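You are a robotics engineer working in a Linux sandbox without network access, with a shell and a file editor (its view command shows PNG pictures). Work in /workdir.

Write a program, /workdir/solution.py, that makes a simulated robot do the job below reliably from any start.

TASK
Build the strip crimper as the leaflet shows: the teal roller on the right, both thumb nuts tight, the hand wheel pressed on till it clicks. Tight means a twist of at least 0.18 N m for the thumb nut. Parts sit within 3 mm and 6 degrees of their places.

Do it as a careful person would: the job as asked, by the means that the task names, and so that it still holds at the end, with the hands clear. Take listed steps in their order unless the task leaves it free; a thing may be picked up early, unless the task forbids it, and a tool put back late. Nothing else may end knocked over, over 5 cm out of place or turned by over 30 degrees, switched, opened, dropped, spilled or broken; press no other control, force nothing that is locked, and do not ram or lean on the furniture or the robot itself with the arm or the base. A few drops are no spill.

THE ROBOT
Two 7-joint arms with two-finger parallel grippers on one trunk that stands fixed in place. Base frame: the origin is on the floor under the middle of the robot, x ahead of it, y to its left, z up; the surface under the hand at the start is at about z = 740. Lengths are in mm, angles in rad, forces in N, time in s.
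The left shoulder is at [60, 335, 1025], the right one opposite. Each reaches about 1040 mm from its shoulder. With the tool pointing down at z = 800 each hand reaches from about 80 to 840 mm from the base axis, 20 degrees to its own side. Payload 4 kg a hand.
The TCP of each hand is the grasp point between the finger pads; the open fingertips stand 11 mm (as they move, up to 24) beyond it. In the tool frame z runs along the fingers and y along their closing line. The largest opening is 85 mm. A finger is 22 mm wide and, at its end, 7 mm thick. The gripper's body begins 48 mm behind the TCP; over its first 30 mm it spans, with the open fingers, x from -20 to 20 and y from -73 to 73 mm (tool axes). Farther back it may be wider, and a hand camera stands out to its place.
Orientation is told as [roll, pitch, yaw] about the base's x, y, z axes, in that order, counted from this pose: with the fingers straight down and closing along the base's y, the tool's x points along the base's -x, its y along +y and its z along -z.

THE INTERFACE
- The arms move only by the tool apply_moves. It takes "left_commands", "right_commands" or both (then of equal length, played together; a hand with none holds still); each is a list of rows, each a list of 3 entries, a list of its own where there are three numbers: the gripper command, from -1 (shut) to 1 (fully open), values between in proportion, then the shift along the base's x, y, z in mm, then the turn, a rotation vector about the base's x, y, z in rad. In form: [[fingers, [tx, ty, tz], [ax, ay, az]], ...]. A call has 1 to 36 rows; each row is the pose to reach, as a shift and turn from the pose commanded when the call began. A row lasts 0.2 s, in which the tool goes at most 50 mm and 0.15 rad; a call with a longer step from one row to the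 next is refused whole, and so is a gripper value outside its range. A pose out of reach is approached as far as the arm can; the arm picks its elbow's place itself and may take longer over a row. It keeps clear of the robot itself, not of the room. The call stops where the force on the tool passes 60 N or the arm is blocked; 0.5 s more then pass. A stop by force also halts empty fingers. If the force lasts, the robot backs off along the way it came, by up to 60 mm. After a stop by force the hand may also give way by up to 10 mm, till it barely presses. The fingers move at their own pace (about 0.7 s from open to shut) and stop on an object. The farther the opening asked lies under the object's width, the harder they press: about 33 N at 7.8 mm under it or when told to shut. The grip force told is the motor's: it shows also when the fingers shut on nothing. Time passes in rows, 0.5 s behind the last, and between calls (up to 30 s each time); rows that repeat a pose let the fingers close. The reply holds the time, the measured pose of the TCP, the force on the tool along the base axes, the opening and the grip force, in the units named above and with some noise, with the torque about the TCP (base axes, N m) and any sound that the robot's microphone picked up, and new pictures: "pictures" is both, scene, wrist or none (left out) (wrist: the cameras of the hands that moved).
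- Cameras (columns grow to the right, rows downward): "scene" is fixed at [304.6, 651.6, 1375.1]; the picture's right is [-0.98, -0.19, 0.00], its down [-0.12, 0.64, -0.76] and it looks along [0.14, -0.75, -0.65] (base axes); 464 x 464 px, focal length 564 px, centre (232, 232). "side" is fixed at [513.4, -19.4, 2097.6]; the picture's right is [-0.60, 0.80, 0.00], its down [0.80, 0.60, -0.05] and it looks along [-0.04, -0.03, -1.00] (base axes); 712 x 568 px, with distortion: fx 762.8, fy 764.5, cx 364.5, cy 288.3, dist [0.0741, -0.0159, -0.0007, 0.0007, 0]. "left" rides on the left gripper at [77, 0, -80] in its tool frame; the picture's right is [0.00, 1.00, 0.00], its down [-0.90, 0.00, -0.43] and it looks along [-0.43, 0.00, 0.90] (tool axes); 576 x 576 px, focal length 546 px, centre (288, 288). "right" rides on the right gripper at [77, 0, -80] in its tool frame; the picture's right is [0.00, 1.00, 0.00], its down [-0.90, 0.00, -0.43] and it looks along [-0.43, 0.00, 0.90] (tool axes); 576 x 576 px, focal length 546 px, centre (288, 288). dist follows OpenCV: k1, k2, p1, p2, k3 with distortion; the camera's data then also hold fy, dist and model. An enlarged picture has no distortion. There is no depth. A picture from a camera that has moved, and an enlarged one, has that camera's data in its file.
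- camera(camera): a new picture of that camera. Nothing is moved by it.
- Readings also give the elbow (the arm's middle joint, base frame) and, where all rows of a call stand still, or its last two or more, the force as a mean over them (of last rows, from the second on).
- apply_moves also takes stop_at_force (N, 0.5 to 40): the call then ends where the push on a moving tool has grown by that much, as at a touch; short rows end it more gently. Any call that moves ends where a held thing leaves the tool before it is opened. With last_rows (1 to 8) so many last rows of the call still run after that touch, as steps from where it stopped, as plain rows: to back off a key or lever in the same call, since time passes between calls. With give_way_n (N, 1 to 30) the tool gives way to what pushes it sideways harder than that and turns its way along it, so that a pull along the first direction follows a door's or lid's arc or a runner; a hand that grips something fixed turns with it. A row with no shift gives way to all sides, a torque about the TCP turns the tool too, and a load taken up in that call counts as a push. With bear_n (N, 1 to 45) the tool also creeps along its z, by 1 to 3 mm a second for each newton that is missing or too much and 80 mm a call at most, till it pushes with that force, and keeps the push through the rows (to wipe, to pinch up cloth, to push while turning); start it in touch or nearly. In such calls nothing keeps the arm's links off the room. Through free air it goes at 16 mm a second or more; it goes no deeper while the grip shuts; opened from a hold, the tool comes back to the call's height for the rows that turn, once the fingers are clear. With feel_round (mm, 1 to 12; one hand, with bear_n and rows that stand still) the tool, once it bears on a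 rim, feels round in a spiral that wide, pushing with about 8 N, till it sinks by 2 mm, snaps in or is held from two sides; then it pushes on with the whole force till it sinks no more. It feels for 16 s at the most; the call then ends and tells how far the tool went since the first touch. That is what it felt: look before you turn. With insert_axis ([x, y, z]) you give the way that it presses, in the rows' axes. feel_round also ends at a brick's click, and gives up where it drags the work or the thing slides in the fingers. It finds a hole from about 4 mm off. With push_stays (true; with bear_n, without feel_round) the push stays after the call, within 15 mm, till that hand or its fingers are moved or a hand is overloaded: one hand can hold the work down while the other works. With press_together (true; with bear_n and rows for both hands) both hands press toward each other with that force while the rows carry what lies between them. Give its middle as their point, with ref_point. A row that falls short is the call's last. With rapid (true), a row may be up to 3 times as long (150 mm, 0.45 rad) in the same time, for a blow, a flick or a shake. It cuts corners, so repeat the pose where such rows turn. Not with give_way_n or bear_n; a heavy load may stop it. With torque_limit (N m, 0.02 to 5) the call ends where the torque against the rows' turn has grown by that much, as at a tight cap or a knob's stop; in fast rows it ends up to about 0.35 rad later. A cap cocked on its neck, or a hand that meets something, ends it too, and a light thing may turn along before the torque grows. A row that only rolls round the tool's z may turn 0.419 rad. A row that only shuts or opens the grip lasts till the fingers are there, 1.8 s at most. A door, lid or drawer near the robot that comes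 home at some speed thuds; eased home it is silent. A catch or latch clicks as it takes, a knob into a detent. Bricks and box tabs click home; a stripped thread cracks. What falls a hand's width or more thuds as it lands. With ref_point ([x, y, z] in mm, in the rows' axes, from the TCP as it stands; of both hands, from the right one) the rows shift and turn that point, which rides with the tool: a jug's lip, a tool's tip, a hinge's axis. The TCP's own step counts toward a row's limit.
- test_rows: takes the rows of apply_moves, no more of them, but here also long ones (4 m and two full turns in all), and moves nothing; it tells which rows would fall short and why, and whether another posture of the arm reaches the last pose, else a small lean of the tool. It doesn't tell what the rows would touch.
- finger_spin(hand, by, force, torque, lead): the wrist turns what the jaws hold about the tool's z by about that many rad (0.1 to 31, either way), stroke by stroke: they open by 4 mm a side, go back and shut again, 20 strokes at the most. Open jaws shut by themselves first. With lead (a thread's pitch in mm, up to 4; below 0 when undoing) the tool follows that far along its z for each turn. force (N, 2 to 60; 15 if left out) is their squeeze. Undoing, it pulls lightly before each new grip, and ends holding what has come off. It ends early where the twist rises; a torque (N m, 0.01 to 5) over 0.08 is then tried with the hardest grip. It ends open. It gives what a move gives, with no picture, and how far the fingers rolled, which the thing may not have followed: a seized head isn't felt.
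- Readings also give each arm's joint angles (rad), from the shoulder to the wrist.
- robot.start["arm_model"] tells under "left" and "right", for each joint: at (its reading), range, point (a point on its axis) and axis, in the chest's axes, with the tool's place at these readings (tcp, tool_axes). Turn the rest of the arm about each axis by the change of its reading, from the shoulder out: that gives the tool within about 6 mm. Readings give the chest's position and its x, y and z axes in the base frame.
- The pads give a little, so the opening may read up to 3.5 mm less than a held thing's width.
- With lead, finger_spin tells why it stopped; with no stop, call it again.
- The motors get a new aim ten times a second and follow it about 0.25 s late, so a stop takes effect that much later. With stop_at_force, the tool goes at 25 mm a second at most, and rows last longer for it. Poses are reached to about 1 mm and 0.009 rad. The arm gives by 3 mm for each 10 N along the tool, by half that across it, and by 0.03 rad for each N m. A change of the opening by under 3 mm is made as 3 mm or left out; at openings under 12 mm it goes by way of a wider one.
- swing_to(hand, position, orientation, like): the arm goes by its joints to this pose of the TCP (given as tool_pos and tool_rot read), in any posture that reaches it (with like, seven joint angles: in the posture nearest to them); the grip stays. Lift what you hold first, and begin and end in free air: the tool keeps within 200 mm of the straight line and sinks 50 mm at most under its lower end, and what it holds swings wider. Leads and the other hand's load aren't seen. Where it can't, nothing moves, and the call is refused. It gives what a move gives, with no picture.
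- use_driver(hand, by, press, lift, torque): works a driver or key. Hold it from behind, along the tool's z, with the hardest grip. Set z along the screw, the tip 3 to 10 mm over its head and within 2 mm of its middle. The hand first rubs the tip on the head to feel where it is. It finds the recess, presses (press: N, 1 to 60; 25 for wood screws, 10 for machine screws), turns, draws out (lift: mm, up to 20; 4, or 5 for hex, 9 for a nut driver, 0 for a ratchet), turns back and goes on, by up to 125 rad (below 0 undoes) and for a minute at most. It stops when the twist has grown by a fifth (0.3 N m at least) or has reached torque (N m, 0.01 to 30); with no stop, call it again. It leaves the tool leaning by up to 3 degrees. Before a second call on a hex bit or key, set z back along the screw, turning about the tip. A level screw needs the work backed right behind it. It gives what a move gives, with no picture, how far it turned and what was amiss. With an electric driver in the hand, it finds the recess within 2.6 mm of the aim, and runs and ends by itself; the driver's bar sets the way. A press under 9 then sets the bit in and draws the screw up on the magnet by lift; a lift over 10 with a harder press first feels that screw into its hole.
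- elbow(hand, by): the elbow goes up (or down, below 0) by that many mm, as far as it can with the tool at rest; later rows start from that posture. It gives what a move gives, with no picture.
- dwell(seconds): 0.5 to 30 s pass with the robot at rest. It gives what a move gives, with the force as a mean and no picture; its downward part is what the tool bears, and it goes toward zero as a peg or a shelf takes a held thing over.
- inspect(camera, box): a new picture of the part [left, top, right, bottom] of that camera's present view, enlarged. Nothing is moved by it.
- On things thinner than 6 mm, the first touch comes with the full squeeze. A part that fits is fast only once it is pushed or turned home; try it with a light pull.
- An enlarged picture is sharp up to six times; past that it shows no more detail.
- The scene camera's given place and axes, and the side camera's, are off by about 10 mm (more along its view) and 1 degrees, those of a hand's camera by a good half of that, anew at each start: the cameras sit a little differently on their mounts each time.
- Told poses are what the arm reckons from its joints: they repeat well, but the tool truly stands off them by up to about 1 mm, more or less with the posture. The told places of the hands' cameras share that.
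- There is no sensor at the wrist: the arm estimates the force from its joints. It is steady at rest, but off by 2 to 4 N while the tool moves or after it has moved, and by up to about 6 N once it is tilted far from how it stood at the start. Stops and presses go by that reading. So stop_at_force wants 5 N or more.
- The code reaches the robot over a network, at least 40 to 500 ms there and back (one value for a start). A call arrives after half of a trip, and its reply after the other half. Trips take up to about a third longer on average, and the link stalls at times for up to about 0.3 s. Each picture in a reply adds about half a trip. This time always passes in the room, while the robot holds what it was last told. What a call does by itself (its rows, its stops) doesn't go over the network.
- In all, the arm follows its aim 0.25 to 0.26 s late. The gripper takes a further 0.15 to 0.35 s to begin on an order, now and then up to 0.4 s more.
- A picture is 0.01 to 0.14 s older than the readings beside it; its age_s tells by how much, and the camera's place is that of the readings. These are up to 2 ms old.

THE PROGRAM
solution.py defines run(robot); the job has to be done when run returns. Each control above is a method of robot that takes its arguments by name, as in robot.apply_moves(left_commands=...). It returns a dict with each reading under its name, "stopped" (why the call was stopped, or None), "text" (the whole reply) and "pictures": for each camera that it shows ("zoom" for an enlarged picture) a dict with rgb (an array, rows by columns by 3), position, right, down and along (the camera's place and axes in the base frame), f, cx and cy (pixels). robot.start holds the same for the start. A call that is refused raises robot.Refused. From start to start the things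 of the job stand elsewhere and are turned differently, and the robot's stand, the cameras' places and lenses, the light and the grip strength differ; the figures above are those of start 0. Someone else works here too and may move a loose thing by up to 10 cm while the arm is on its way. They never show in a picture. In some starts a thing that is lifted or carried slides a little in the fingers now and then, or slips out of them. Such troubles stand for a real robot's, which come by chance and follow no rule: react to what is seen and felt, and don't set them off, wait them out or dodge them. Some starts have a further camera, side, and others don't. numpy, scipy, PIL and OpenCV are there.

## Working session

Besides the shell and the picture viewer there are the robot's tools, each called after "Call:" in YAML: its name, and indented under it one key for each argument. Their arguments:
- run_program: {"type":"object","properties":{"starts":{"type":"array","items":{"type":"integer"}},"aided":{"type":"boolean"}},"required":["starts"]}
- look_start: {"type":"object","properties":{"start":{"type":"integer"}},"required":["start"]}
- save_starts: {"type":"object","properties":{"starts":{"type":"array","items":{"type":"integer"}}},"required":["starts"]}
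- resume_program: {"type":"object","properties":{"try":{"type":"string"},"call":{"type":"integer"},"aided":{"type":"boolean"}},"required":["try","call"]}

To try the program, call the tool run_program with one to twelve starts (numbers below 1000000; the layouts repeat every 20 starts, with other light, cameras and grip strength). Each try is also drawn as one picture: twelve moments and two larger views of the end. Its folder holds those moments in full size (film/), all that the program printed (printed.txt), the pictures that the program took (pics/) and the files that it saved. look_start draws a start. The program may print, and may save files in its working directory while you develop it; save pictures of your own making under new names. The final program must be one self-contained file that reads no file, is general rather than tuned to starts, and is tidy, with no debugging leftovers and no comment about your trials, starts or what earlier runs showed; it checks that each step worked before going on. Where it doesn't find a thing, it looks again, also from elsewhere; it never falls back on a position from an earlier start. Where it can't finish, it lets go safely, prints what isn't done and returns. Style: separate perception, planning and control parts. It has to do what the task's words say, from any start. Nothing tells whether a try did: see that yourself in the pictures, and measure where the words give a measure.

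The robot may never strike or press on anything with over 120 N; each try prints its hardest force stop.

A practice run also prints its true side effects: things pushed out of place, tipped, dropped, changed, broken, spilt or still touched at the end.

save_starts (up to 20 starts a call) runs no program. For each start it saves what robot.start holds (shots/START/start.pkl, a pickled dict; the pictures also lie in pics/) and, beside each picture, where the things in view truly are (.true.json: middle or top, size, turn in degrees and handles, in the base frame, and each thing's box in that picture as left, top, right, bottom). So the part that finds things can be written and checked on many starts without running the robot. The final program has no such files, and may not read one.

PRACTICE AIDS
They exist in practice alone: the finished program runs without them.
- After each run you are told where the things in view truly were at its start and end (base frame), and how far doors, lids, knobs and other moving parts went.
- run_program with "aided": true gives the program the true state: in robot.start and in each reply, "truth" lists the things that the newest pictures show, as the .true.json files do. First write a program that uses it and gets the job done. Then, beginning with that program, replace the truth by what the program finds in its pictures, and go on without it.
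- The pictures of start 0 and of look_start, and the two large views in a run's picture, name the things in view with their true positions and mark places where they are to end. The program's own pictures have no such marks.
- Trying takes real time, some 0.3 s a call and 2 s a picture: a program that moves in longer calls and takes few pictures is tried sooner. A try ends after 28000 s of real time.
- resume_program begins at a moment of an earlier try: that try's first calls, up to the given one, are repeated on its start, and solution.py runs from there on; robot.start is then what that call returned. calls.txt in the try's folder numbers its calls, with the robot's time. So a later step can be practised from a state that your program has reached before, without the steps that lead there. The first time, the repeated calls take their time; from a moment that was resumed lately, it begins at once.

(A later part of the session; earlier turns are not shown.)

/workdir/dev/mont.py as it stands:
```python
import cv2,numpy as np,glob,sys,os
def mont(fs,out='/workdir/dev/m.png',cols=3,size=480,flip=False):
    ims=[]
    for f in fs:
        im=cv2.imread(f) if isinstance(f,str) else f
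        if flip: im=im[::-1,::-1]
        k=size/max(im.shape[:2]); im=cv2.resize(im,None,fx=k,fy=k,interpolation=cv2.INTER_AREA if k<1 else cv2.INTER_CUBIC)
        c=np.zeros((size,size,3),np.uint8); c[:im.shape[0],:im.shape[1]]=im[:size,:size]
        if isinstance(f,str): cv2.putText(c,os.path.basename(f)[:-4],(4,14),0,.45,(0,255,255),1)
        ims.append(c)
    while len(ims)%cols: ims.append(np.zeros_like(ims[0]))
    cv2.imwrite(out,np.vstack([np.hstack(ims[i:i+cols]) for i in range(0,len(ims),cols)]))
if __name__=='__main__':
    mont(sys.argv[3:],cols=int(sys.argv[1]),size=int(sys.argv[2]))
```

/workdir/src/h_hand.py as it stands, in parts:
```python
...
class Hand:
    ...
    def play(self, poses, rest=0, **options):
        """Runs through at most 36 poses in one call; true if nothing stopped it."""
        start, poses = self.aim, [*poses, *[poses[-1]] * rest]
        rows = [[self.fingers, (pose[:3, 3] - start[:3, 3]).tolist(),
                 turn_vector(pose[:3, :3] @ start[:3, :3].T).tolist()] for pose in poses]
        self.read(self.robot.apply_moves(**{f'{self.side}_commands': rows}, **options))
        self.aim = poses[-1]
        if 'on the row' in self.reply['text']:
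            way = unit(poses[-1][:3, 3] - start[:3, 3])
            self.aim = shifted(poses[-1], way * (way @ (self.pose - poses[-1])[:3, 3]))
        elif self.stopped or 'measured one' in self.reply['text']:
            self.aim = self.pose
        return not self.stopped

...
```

Call:
run_program:
  starts: [1,2]

```text
start 1: the program ran to its end; ended at 573 s after 322 calls; force stops 0; side effects: none; picture: runs/010_start1/film.png
truly, at the start (base frame, mm): crimper base middle [385.0, 16.0, 775.0], turned -122.0 degrees; axle pin middle [470.0, 340.0, 772.0], turned -90.0 degrees; thick washer middle [470.0, 246.0, 758.0], turned -90.0 degrees; spacer middle [604.0, -264.0, 753.0], turned -10.0 degrees; slotted strip guide middle [330.0, 330.0, 767.0], turned -90.0 degrees; axle pin middle [470.0, 295.0, 772.0], turned -90.0 degrees; thick washer middle [470.0, 208.0, 758.0], turned -90.0 degrees; spacer middle [395.0, -215.0, 761.0], turned -90.0 degrees; slotted strip guide middle [242.0, -28.0, 759.0], turned 170.0 degrees; short fluted roller middle [584.0, 362.0, 751.0], turned 58.0 degrees; necked fluted roller middle [412.0, 212.0, 771.0], turned -47.0 degrees; top plate middle [465.0, -230.0, 762.0], turned -90.0 degrees; thumb nut middle [242.0, -87.0, 746.0], turned 129.0 degrees; thumb nut middle [233.0, -159.0, 746.0], turned 172.0 degrees; hand wheel middle [355.0, -288.0, 759.0], turned -90.0 degrees; board of rollers middle [400.0, 280.0, 751.0], turned -90.0 degrees
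truly, at the end (base frame, mm): crimper base middle [385.0, 16.0, 775.0], turned -122.0 degrees; axle pin middle [394.0, 31.0, 773.0], turned -136.0 degrees; thick washer middle [394.0, 31.0, 766.0], turned 103.0 degrees; spacer middle [604.0, -264.0, 753.0], turned -10.0 degrees; slotted strip guide middle [330.0, 330.0, 767.0], turned -90.0 degrees; axle pin middle [375.0, 2.0, 773.0], turned -129.0 degrees; thick washer middle [514.0, -202.0, 752.0], turned 90.0 degrees; spacer middle [395.0, -215.0, 761.0], turned -90.0 degrees; slotted strip guide middle [242.0, -28.0, 759.0], turned 170.0 degrees; short fluted roller middle [584.0, 362.0, 751.0], turned 58.0 degrees; necked fluted roller middle [412.0, 212.0, 771.0], turned -47.0 degrees; top plate middle [465.0, -230.0, 762.0], turned -90.0 degrees; thumb nut middle [242.0, -87.0, 746.0], turned 129.0 degrees; thumb nut middle [233.0, -159.0, 746.0], turned 172.0 degrees; hand wheel middle [355.0, -288.0, 759.0], turned -90.0 degrees; board of rollers middle [400.0, 280.0, 751.0], turned -90.0 degrees
right washer: the fingers missed the washer
right washer: the left arm was stopped: stopped in row 11 (left hand): the held thing left the tool; the commanded pose is now the measured one
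right washer: no washer was found
right washer: no washer was found

start 2: the program ran to its end; ended at 1215 s after 525 calls; force stops 0; side effects: crimper guide0 is still touched; crimper guide1 is still touched; picture: runs/010_start2/film.png
truly, at the start (base frame, mm): crimper base middle [435.0, -127.0, 775.0], turned -69.0 degrees; axle pin middle [508.0, 184.0, 772.0], turned -96.0 degrees; thick washer middle [498.0, 90.0, 758.0], turned -96.0 degrees; spacer middle [378.0, -508.0, 753.0], turned -100.0 degrees; slotted strip guide middle [368.0, 189.0, 767.0], turned -96.0 degrees; axle pin middle [504.0, 139.0, 772.0], turned -96.0 degrees; thick washer middle [494.0, 53.0, 758.0], turned -96.0 degrees; spacer middle [445.0, -365.0, 761.0], turned -90.0 degrees; slotted strip guide middle [601.0, 89.0, 759.0], turned -84.0 degrees; short fluted roller middle [454.0, 210.0, 759.0], turned -157.0 degrees; necked fluted roller middle [385.0, 58.0, 771.0], turned 177.0 degrees; top plate middle [515.0, -380.0, 762.0], turned -90.0 degrees; thumb nut middle [273.0, -220.0, 746.0], turned 144.0 degrees; thumb nut middle [380.0, -374.0, 754.0], turned -90.0 degrees; hand wheel middle [308.0, -376.0, 751.0], turned -179.0 degrees; board of frame parts middle [450.0, -380.0, 750.0], turned -90.0 degrees
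truly, at the end (base frame, mm): crimper base middle [435.0, -126.0, 775.0], turned -68.0 degrees; axle pin middle [428.0, -110.0, 773.0], turned -134.0 degrees; thick washer middle [441.0, -142.0, 766.0], turned -75.0 degrees; spacer middle [378.0, -508.0, 753.0], turned -100.0 degrees; slotted strip guide middle [380.0, -381.0, 1032.0], turned 55.0 degrees; axle pin middle [441.0, -142.0, 773.0], turned -120.0 degrees; thick washer middle [429.0, -110.0, 766.0], turned -74.0 degrees; spacer middle [445.0, -365.0, 761.0], turned -90.0 degrees; slotted strip guide middle [379.0, 379.0, 1034.0], turned 125.0 degrees; short fluted roller middle [428.0, -110.0, 779.0], turned -171.0 degrees; necked fluted roller middle [441.0, -142.0, 791.0], turned 150.0 degrees; top plate middle [515.0, -380.0, 762.0], turned -90.0 degrees; thumb nut middle [273.0, -220.0, 746.0], turned 144.0 degrees; thumb nut middle [380.0, -374.0, 754.0], turned -90.0 degrees; hand wheel middle [308.0, -376.0, 751.0], turned -179.0 degrees; board of frame parts middle [450.0, -380.0, 750.0], turned -90.0 degrees
far strip guide: the far strip guide does not go home
far strip guide: the far strip guide does not go home
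far strip guide: the guide slipped out of the fingers
far strip guide: the far strip guide does not go home
```

```bash
cd /workdir; cut -c1-330 runs/010_start2/log.txt | sed -e 's/the force on the tool changed.*| \[/F| [/' -e 's/apply_moves //' | head -125
```

```text
[9 18s] mount 0.88
[13 25s] mount 0.89
[42 70s] slabs [('roller board', 0.66, [431.0, 130.0], -96), ('frame board', 0.54, [450.0, -381.0], -90), ('base', 0.88, [435.0, -127.0], -69)]
[47 90s] d001 part teal roller 0.82 [384.3   57.32 771.33] tilt 0.2 1s
[52 101s] d002 part plate 0.86 [ 515.31 -380.65  763.41] tilt 0.2 1s
[57 111s] d003 part guide 0.65 [600.12  88.66 758.17] tilt 0.3 1s
[61 118s] d004 part guide 0.69 [367.43 188.01 766.99] tilt 0.3 1s
[67 130s] d005 part wheel 0.91 [ 307.68 -376.81  751.52] tilt 0.2 1s
[73 142s] d006 part yellow roller 0.76 [453.23 209.01 758.47] tilt 0.1 0s
[78 151s] d007 part nut 0.73 [ 380.36 -374.94  755.07] tilt 0.7 0s
[83 158s] d008 part nut 0.74 [ 272.67 -220.92  746.86] tilt 0.3 0s
[89 171s] d009 part washer 0.83 [493.59  51.73 757.36] tilt 1.6 0s
[93 177s] d010 part washer 0.76 [497.69  89.5  757.2 ] tilt 2.2 0s
[98 186s] d011 part spacer 0.79 [ 445.27 -365.7   762.29] tilt 0.3 0s
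[102 192s] d012 part spacer 0.79 [ 378.45 -509.29  754.05] tilt 0.3 0s
[108 203s] d013 part pin 0.84 [507.95 183.02 771.75] tilt 0.2 0s
[112 209s] d014 part pin 0.77 [502.94 138.21 771.91] tilt 0.1 0s
[112 209s] ===== left axle pin
[112 209s] pick left pin [507.95 183.02 771.75] cost 0.0 open 21 yaw,tilt (2.88, array([ 0., -0.,  0.]))
[117 220s] d015 confirm pin 0.88 [-0.07  0.08  0.76  0.    0.17  0.21]
[119 224s] d016 confirm pin 0.84 [-0.57  0.23 -1.39 -0.01  0.12 -0.84]
[121 230s] take True 8.1 8.0
[123 234s] d017 held pin 0.76 [ 1.2  -0.07 29.82] d [ 1.07 -0.07 -0.74  0.21  0.44  0.02] 0s
[126 240s] d018 held pin 0.80 [ 1.49 -0.06 29.38] d [ 0.29  0.01 -0.44 -0.06 -0.21 -0.  ] 0s
[127 240s] d019 base 0.92 [ 434.51 -127.3   763.36] d [-0.15  0.06 -0.94 -0.1   0.05 -0.06]
[128 245s] feel True off home [-0.86 -0.15 24.7   0.14  0.09  0.08] F [ 1.3 -1.1  0.1]
[130 247s] d020 held pin 0.79 [ 1.62 -0.04 29.2 ] d [ 0.13  0.02 -0.18 -0.08 -0.02 -0.01] 0s
[131 247s] d021 base 0.86 [ 434.63 -127.25  763.53] d [ 0.12  0.05  0.17 -0.09 -0.07  0.01]
[133 256s]     {'stop_at_force': 6} | stopped in row 21 (left hand): F| [] F [-0.5, 0.7, 1.1] T [0.04, 0.04, -0.12] P [428.2, -109.7, 803.1] w 8.1
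[133 256s] feel False off home [ 0.31 -0.56  4.47  0.01 -0.08 -0.27] F [-0.5  0.7  1.1]
[137 262s] d022 built pin 0.84 d [-0.06 -0.11  4.41  0.55  0.49  0.73]
[137 262s] ===== right axle pin
[137 262s] pick left pin [502.94 138.21 771.91] cost 0.1 open 21 yaw,tilt (2.62, array([-0., -0.,  0.]))
[140 268s] d023 confirm pin 0.86 [ 0.1   0.32  0.93 -0.01  0.17  0.43]
[142 271s] d024 confirm pin 0.83 [-0.4   0.15 -0.87  0.04  0.14 -0.12]
[144 278s] take True 8.1 8.0
[146 281s] d025 held pin 0.66 [ 0.28  0.05 30.24] d [ 0.8   0.05 -0.61 -0.32  0.26 -0.02] 0s
[148 286s] d026 held pin 0.70 [ 0.55  0.03 29.81] d [ 0.27 -0.03 -0.43  0.12 -0.2  -0.03] 0s
[149 286s] d027 base 0.87 [ 434.54 -127.19  762.87] d [-0.09  0.05 -0.65  0.04  0.04 -0.02]
[150 292s] feel True off home [-0.58 -0.57 24.71 -0.2   0.04 -0.02] F [0.6 1.1 0.1]
[152 293s] d028 held pin 0.77 [ 0.61  0.   29.77] d [ 0.07 -0.03 -0.05  0.09  0.06 -0.01] 0s
[153 293s] d029 base 0.84 [ 434.44 -127.17  763.01] d [-0.1   0.02  0.14 -0.03 -0.01  0.01]
[155 302s]     {'stop_at_force': 6} | stopped in row 20 (left hand): F| [] F [0.3, -0.8, 1.1] T [-0.04, 0.18, -0.13] P [441.3, -142.7, 803.8] w 8.1
[155 302s] feel False off home [ 0.15 -0.45  4.98  0.37  0.06 -0.02] F [ 0.3 -0.8  1.1]
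[159 307s] d030 built pin 0.82 d [0.08 0.06 5.08 0.31 0.38 0.99]
[159 307s] ===== left washer
[159 307s] pick left washer [493.59  51.73 757.36] cost 1.8 open 37 yaw,tilt (1.83, array([ 0., -0.,  0.]))
[162 314s] d031 confirm washer 0.84 [-0.12  0.3   0.24  0.47  0.11 -0.04]
[164 318s] d032 confirm washer 0.81 [ 0.06  0.15 -0.3   0.07  0.03 -0.62]
[166 323s] take True 24.1 24.0
[168 326s] d033 held washer 0.75 [-0.88  0.03 22.96] d [-0.22  0.03  0.45  0.04  0.54 -0.04] 0s
[170 330s] d034 held washer 0.72 [-0.87  0.01 22.89] d [ 0.01 -0.02 -0.07 -0.02 -0.14  0.15] 0s
[171 330s] d035 base 0.84 [ 434.52 -127.49  763.25] d [ 0.08 -0.32  0.24  0.05  0.03  0.  ]
[172 335s] feel True off home [-1.05 -0.37 36.74  0.09  0.18  0.04] F [ 0.4  1.2 -1. ]
[174 336s] d036 held washer 0.76 [-0.92  0.01 23.  ] d [-0.05  0.    0.11  0.01 -0.15  0.12] 0s
[175 336s] d037 base 0.78 [ 434.74 -127.37  763.57] d [ 0.22  0.12  0.32 -0.15  0.02 -0.04]
[178 349s]     {'stop_at_force': 6} | stopped in row 19 (left hand): F| [] F [-0.1, 0.4, 0.6] T [-0.03, 0.06, 0.06] P [429.6, -111.5, 788.3] w 24.1
[178 349s] feel False off home [-0.01 -0.3  -0.21 -0.25  0.04 -0.12] F [-0.1  0.4  0.6]
[182 355s] d038 built washer 0.86 d [-0.11 -0.43 -0.25  0.36  0.31 -0.32]
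[182 355s] ===== right washer
[182 355s] pick left washer [497.69  89.5  757.2 ] cost 1.9 open 37 yaw,tilt (1.83, array([ 0., -0.,  0.]))
[185 361s] d039 confirm washer 0.86 [0.08 0.26 0.31 0.53 0.1  0.14]
[187 365s] d040 confirm washer 0.84 [-0.06 -0.02  0.08  0.38 -0.11  0.05]
[189 370s] take True 24.1 24.0
[191 373s] d041 held washer 0.73 [-0.28 -0.04 23.6 ] d [-0.56 -0.04  0.68  0.04  0.56  0.07] 0s
[193 378s] d042 held washer 0.69 [-0.42 -0.08 23.76] d [-0.14 -0.04  0.17 -0.03  0.07  0.1 ] 0s
[194 378s] d043 base 0.81 [ 434.47 -126.81  763.1 ] d [-0.27  0.55 -0.47  0.12 -0.06  0.02]
[195 382s] feel True off home [-0.69 -0.67 37.04 -0.52  0.16 -0.55] F [-0.1  1.  -0.1]
[197 384s] d044 held washer 0.71 [-0.47 -0.08 23.86] d [-0.05 -0.    0.1  -0.   -0.08  0.13] 0s
[198 384s] d045 base 0.83 [ 434.42 -126.8   763.06] d [-0.05  0.01 -0.04  0.02 -0.03 -0.01]
[201 397s] feel True off home [ 0.19  0.11  0.09  0.13  0.08 -0.13] F [-1.6  0.7  4.6]
[205 404s] d046 built washer 0.86 d [ 0.19 -0.34  0.13  0.52  0.33  0.18]
[205 404s] ===== yellow roller
[205 404s] pick left yellow roller [453.23 209.01 758.47] cost 0.7 open 49 yaw,tilt (2.64, array([ 0., -0.,  0.]))
[209 412s] d047 confirm yellow roller 0.84 [ 0.18  0.03  0.45 -0.09  0.04  0.1 ]
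[211 415s] d048 confirm yellow roller 0.76 [ 0.08 -0.    0.71 -0.05  0.15  0.1 ]
[213 422s] take True 36.3 36.3
[215 425s] d049 held yellow roller 0.83 [-0.43 -0.02 19.27] d [-0.58 -0.02  1.01  0.21  0.18  0.07] 1s
[217 431s] d050 held yellow roller 0.85 [-0.45 -0.03 19.28] d [-0.02 -0.02  0.01  0.04 -0.03  0.02] 1s
[218 431s] d051 base 0.90 [ 434.4  -127.32  763.31] d [-0.02 -0.52  0.24  0.04  0.02  0.02]
[219 435s] feel True off home [-0.52 -0.94 33.59 -0.27  0.03 -0.12] F [ 1.4 -1.   0.1]
[221 437s] d052 held yellow roller 0.86 [-0.45 -0.03 19.26] d [ 0.   -0.   -0.02 -0.   -0.03  0.01] 1s
[222 437s] d053 base 0.84 [ 434.54 -127.19  763.42] d [ 0.13  0.13  0.12 -0.14  0.09 -0.03]
[224 448s]     {'stop_at_force': 6} | stopped in row 32 (left hand): F| [] F [1.5, -0.8, 0.4] T [0.13, 0.26, -0.06] P [429.4, -110.7, 797.9] w 36.3
[224 448s] feel False off home [ 0.02 -0.25  0.26 -0.26  0.06 -0.1 ] F [ 1.5 -0.8  0.4]
[228 454s] d054 built yellow roller 0.84 d [-0.2  -0.51  0.4  -0.09  0.02 25.46]
[228 454s] ===== teal roller
[228 454s] pick left teal roller [384.3   57.32 771.33] cost 1.2 open 49 yaw,tilt (2.64, array([ 0., -0.,  0.]))
[231 460s] d055 confirm teal roller 0.81 [ 0.37  0.26  0.64 -0.06  0.11  0.04]
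[233 464s] d056 confirm teal roller 0.78 [-0.03  0.11 -0.24 -0.05 -0.01  0.03]
[235 472s] take True 36.3 36.3
[237 476s] d057 held teal roller 0.76 [-0.1   0.04  7.91] d [-0.2   0.04  0.42  0.1  -0.01 -0.09] 1s
[239 480s] d058 held teal roller 0.81 [-0.08  0.01  7.88] d [ 0.02 -0.02 -0.03  0.   -0.02 -0.  ] 1s
[240 480s] d059 base 0.82 [ 434.45 -126.85  763.28] d [-0.08  0.34 -0.14  0.14 -0.08  0.03]
[241 485s] feel True off home [-0.11 -0.77 33.02 -0.63  0.1  -0.1 ] F [ 1.5  0.1 -0.3]
[243 486s] d060 held teal roller 0.81 [-0.1   0.01  7.9 ] d [-0.02 -0.    0.02  0.   -0.02  0.  ] 1s
[244 486s] d061 base 0.85 [ 434.47 -126.86  763.1 ] d [ 0.02 -0.01 -0.19 -0.03 -0.01 -0.02]
[246 498s]     {'stop_at_force': 6} | stopped in row 33 (left hand): F| [] F [0.1, 0.3, 2.3] T [-0.18, 0.03, -0.05] P [441.7, -142.6, 799.1] w 36.3
[246 498s] feel False off home [ 0.07 -0.05  0.53  0.04 -0.12 -0.09] F [0.1 0.3 2.3]
[250 504s] d062 built teal roller 0.83 d [ 0.18 -0.79  0.78 -0.    0.1  25.48]
[250 504s] ===== far strip guide
[250 504s] pick right guide [367.43 188.01 766.99] cost 3.7 open 37 yaw,tilt (3.04, array([ 0., -0.,  0.]))
[259 525s] d063 confirm guide 0.74 [-0.65  0.92  1.28  0.36 -0.16 -0.34]
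[261 528s] d064 confirm guide 0.72 [ 0.26 -0.14  0.32 -0.34  0.35  0.37]
[263 535s] take True 24.1 24
[265 538s] d065 held guide 0.69 [ 0.08 -0.19 25.89] d [ 0.2  -0.19  0.32 -0.36 -0.11 -0.27] 0s
[267 543s] d066 held guide 0.70 [ 0.06 -0.17 25.92] d [-0.02  0.03  0.03 -0.12  0.22  0.08] 0s
[268 543s] d067 base 0.68 [ 434.81 -126.71  764.27] d [ 0.34  0.15  1.17  0.11 -0.12 -0.01]
[269 549s] feel True off home [-1.29 -1.33 25.31 -0.01 -0.14 -0.29] F [-1.  -1.  -0.9]
[271 550s] d068 held guide 0.69 [ 0.   -0.14 25.98] d [-0.06  0.02  0.07 -0.05  0.02 -0.13] 0s
[272 550s] d069 base 0.72 [ 434.85 -126.72  764.42] d [ 0.04 -0.    0.15 -0.07 -0.06  0.02]
[274 559s]     {'stop_at_force': 6} | stopped in row 22 (right hand): F| [] F [-1.2, -1.6, 0.3] T [0.07, -0.05, 0.0] P [469.4, -112.9, 794.7] w 24.1
[274 559s] feel False off home [ 0.31  0.04  3.42 -0.16 -0.1  -0.19] F [-1.2 -1.6  0.3]
[275 577s]     {'bear_n': 10, 'feel_round': 2.5, 'insert_axis': [0, 0, -1]} |  | ['the right tool went since the first touch: [0.3, -0.7, 0.2]'] F [-3.2, 3.0, 5.1] T [-0.25, 0.1, -0.06] P [469.9, -113.4, 794.5] w 24.1
[276 579s]     {'stop_at_force': 6} | stopped in row 5 (right hand): F| [] F [-1.7, 1.0, -0.3] T [0.0, -0.16, -0.02] P [470.0, -113.3, 794.6] w 24.1
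[276 579s] feel False off home [ 0.78 -0.17  3.33  0.28  0.19 -0.02] F [-1.7  1.  -0.3]
[278 583s] feel True off home [ 0.31 -2.42 24.52 -0.29 -0.09 -0.88] F [-1.2 -1.1  0. ]
[280 585s] d070 held guide 0.67 [-0.05 -0.12 26.05] d [-0.06  0.02  0.06 -0.01  0.06 -0.09] 0s
[281 585s] d071 base 0.71 [ 434.84 -126.69  764.21] d [-0.02  0.03 -0.21  0.04  0.01  0.  ]
[283 594s]     {'stop_at_force': 6} | stopped in row 21 (right hand): F| [] F [-1.7, -0.4, 0.3] T [-0.11, -0.42, -0.02] P [469.5, -113.2, 794.7] w 24.1
[283 594s] feel False off home [ 0.33 -0.19  3.55  0.09 -0.02  0.04] F [-1.7 -0.4  0.3]
[284 611s]     {'bear_n': 10, 'feel_round': 2.5, 'insert_axis': [0, 0, -1]} |  | ['the right tool went since the first touch: [-0.3, -0.2, 0.0]'] F [-1.1, 2.8, 6.0] T [-0.05, -0.14, -0.06] P [469.3, -113.4, 794.5] w 24.1
[285 613s]     {'stop_at_force': 6} | stopped in row 5 (right hand): F| [] F [-2.2, 0.7, 0.2] T [0.21, -0.42, -0.34] P [469.0, -113.5, 794.7] w 24.1
[285 613s] feel False off home [ 0.01 -0.42  3.55  0.26 -0.44  1.07] F [-2.2  0.7  0.2]
[287 618s] feel True off home [-1.92 -2.61 24.65 -0.16  0.32  0.27] F [-1.6  0.8 -0.4]
```

```bash
cd /workdir && cat > dev/lg.sh <<'E'
#!/bin/bash
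# usage: lg.sh run_dir from_pattern nlines
sed -e 's/stopped in row \([0-9]*\) ([a-z]* hand): the force on the tool changed[^|]*|/F@\1 |/' -e 's/apply_moves //' -e "s/{'stop_at_force': \([0-9]*\)}/saf\1/" -e 's/ | \[\] / /' -e 's/  */ /g' /workdir/runs/$1/log.txt | grep -A${3:-40} -m1 -- "$2" | cut -c1-${4:-260}
E
chmod +x dev/lg.sh; dev/lg.sh 010_start1 "===== right washer" 48; cd runs/010_start2; python ../../dev/mont.py 3 576 d017*.jpg d020*.jpg d025*.jpg d036*.jpg d052*.jpg d068*.jpg
```

```text
[187 338s] ===== right washer
[187 338s] pick left washer [470.69 208.35 757.21] cost 2.1 open 37 yaw,tilt (2.88, array([ 0., -0., 0.]))
[191 345s] d039 confirm washer 0.83 [-0.19 -0.21 0.35 0.11 0.41 -1.63]
[193 349s] d040 confirm washer 0.78 [ 0.45 -0.06 1.15 -0.11 0.28 5.01]
[195 354s] take False 0.0 24.0
[195 354s] PRINT right washer: the fingers missed the washer
[195 354s] RECOVER
[229 402s] slabs [('roller board', 0.74, [401.0, 280.0], -90), ('frame board', 0.5, [401.0, -231.0], -90), ('base', 0.82, [386.0, 16.0], -122)]
[233 416s] d041 part plate 0.93 [ 465.98 -230.09 761.99] tilt 0.3 1s
[238 426s] d042 part washer 0.82 [471.61 212.71 757.31] tilt 1.1 0s
[238 426s] ===== right washer
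[238 426s] pick left washer [471.61 212.71 757.31] cost 2.1 open 37 yaw,tilt (2.88, array([ 0., -0., 0.]))
[243 436s] d043 confirm washer 0.82 [-0.26 -0.27 0.11 0.1 0.34 -2.05]
[245 440s] d044 confirm washer 0.80 [ 0.21 -0.04 0.53 0.09 0.13 2.24]
[247 445s] take True 24.0 24.0
[248 448s] {} | stopped in row 11 (left hand): the held thing left the tool; the commanded pose is now the measured one F [0.5, 0.6, -0.8] T [-0.08, -0.11, -0.07] P [471.0, 212.1, 854.3] w 0.0
[248 448s] PRINT right washer: the left arm was stopped: stopped in row 11 (left hand): the held thing left the tool; the commanded pose is now the measured one
[248 448s] RECOVER
[282 496s] slabs [('roller board', 0.76, [401.0, 280.0], -90), ('frame board', 0.51, [401.0, -231.0], -90), ('base', 0.83, [386.0, 16.0], -122)]
[286 510s] d045 part plate 0.89 [ 465.76 -230.15 762.42] tilt 0.2 1s
[286 510s] ===== right washer
[286 510s] PRINT right washer: no washer was found
[286 510s] RECOVER
[316 552s] slabs [('roller board', 0.77, [400.0, 280.0], -90), ('frame board', 0.54, [401.0, -230.0], -90), ('base', 0.8, [386.0, 16.0], -122)]
[321 568s] d046 part plate 0.88 [ 465.8 -230.14 762.63] tilt 0.1 1s
[321 568s] ===== right washer
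[321 568s] PRINT right washer: no washer was found
```

View /workdir/dev/m.png

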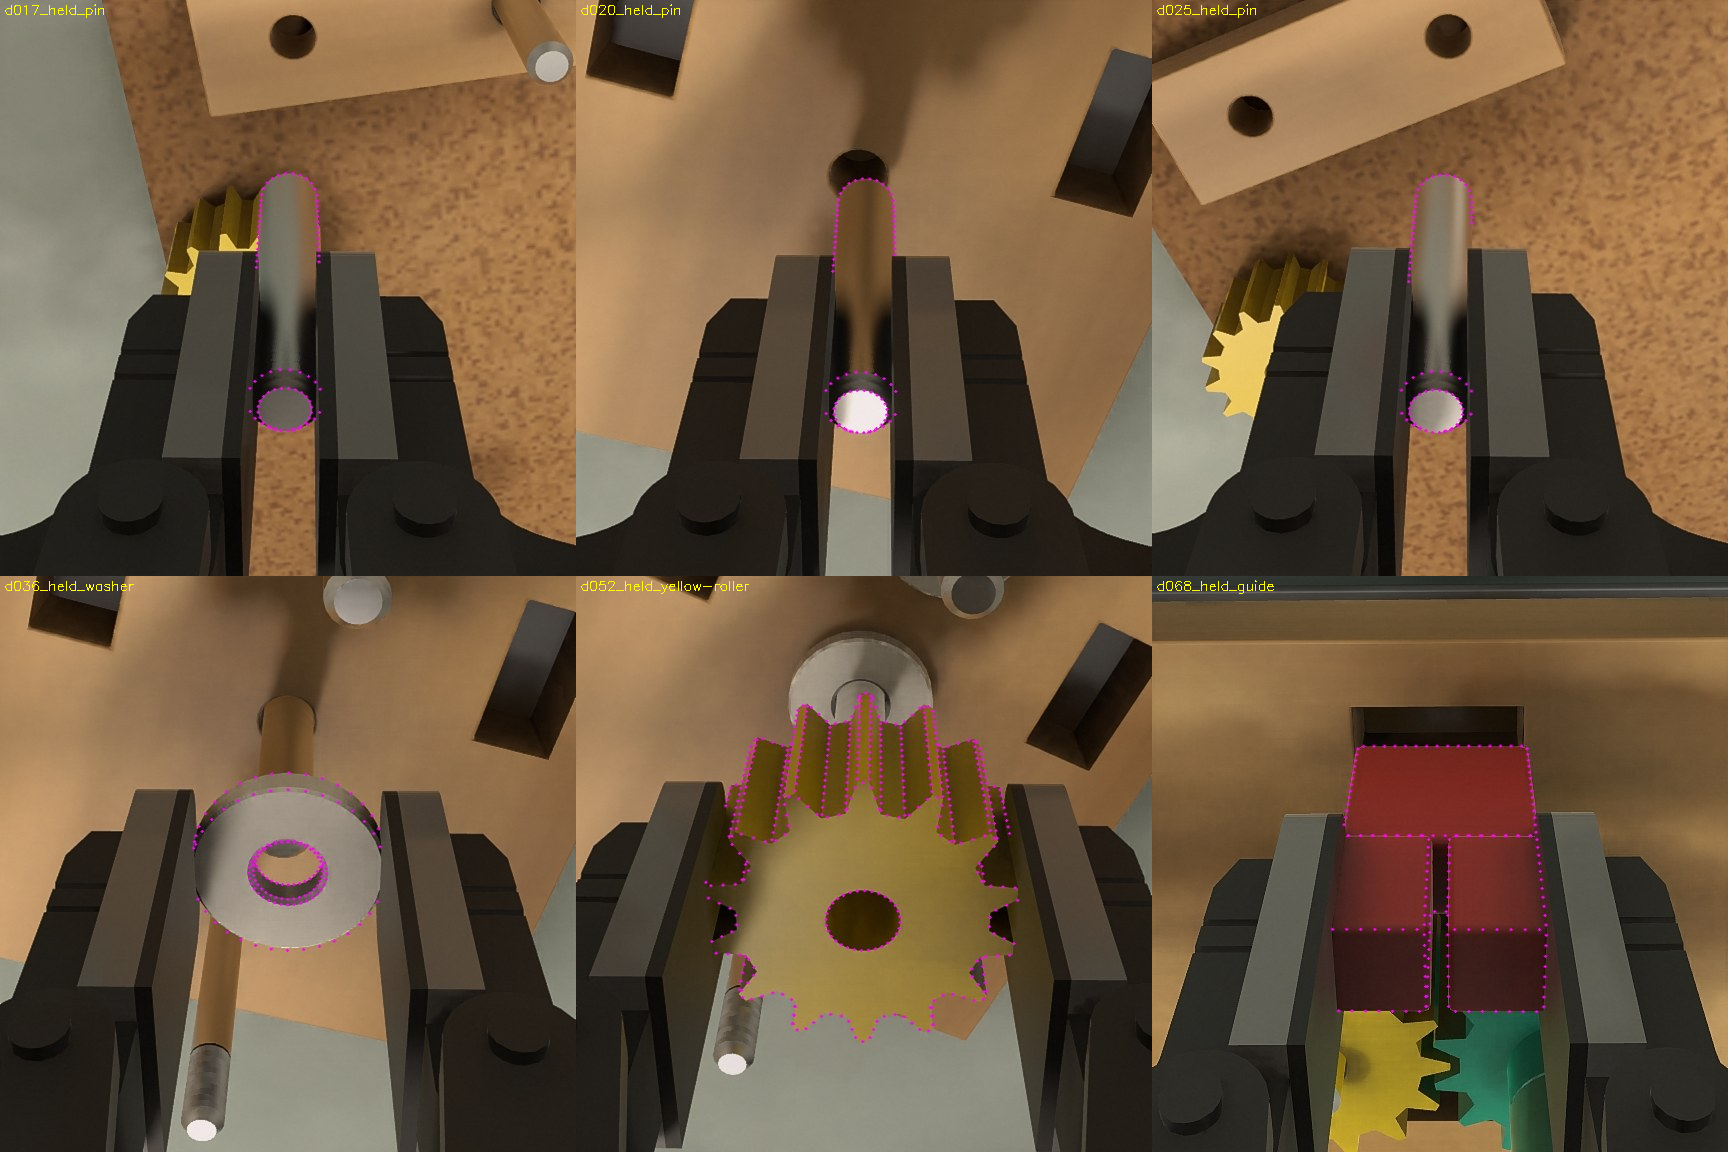

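```bash
cd /workdir/runs/010_start1; ../../dev/lg.sh 010_start1 "===== left washer" 16; ls film; python ../../dev/mont.py 2 900 d040*.jpg d044*.jpg d033*.jpg d042*.jpg; python - <<'E'
import cv2
im=cv2.imread('/workdir/dev/m.png'); cv2.imwrite('/workdir/dev/m.png',im[:1400])
E
```

```text
[159 284s] ===== left washer
[159 284s] pick left washer [470.69 246.1 757.34] cost 2.7 open 37 yaw,tilt (-1.83, array([ 0., -0., 0.]))
[164 294s] d031 confirm washer 0.80 [-0.08 0.03 0.66 -0.5 0.13 -1. ]
[166 298s] d032 confirm washer 0.77 [-0.08 0.03 0.05 -0.33 -0.01 1.1 ]
[168 302s] take True 24.0 24.0
[170 305s] d033 held washer 0.59 [-0.61 -0.03 22.81] d [ 0.03 -0.03 0.42 -0. -0.87 0.01] 0s
[175 314s] d034 held washer 0.75 [-0.95 0.05 23.16] d [-0.34 0.07 0.35 0.02 0.98 0.01] 0s
[176 314s] d035 base 0.83 [385.41 16.69 762.95] d [ 0.05 -0.23 0.19 0.01 -0.15 -0.05]
[177 318s] feel True off home [ 0.79 -0.26 36.99 -0.12 -0.26 -0. ] F [1.6 0.6 0. ]
[179 320s] d036 held washer 0.77 [-1.03 0.05 23.29] d [-0.08 0. 0.13 0.02 0.05 0.02] 0s
[180 320s] d037 base 0.81 [385.47 16.84 763.09] d [ 0.06 0.15 0.14 -0.08 0.02 0.04]
[183 332s] saf6 | F@19 F [2.9, 0.9, -0.3] T [-0.21, 0.29, 0.07] P [393.6, 30.0, 788.1] w 24.0
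[183 332s] feel False off home [-0.51 -0.39 -0.27 0.18 0.09 -0.06] F [ 2.9 0.9 -0.3]
[187 338s] d038 built washer 0.82 d [-0.05 -0.28 0.16 0.61 0.06 0.32]
[187 338s] ===== right washer
[187 338s] pick left washer [470.69 208.35 757.21] cost 2.1 open 37 yaw,tilt (2.88, array([ 0., -0., 0.]))
[191 345s] d039 confirm washer 0.83 [-0.19 -0.21 0.35 0.11 0.41 -1.63]
00_0s.png
01_22s.png
02_44s.png
03_83s.png
04_114s.png
05_148s.png
06_187s.png
07_237s.png
08_300s.png
09_395s.png
10_488s.png
11_573s.png
```

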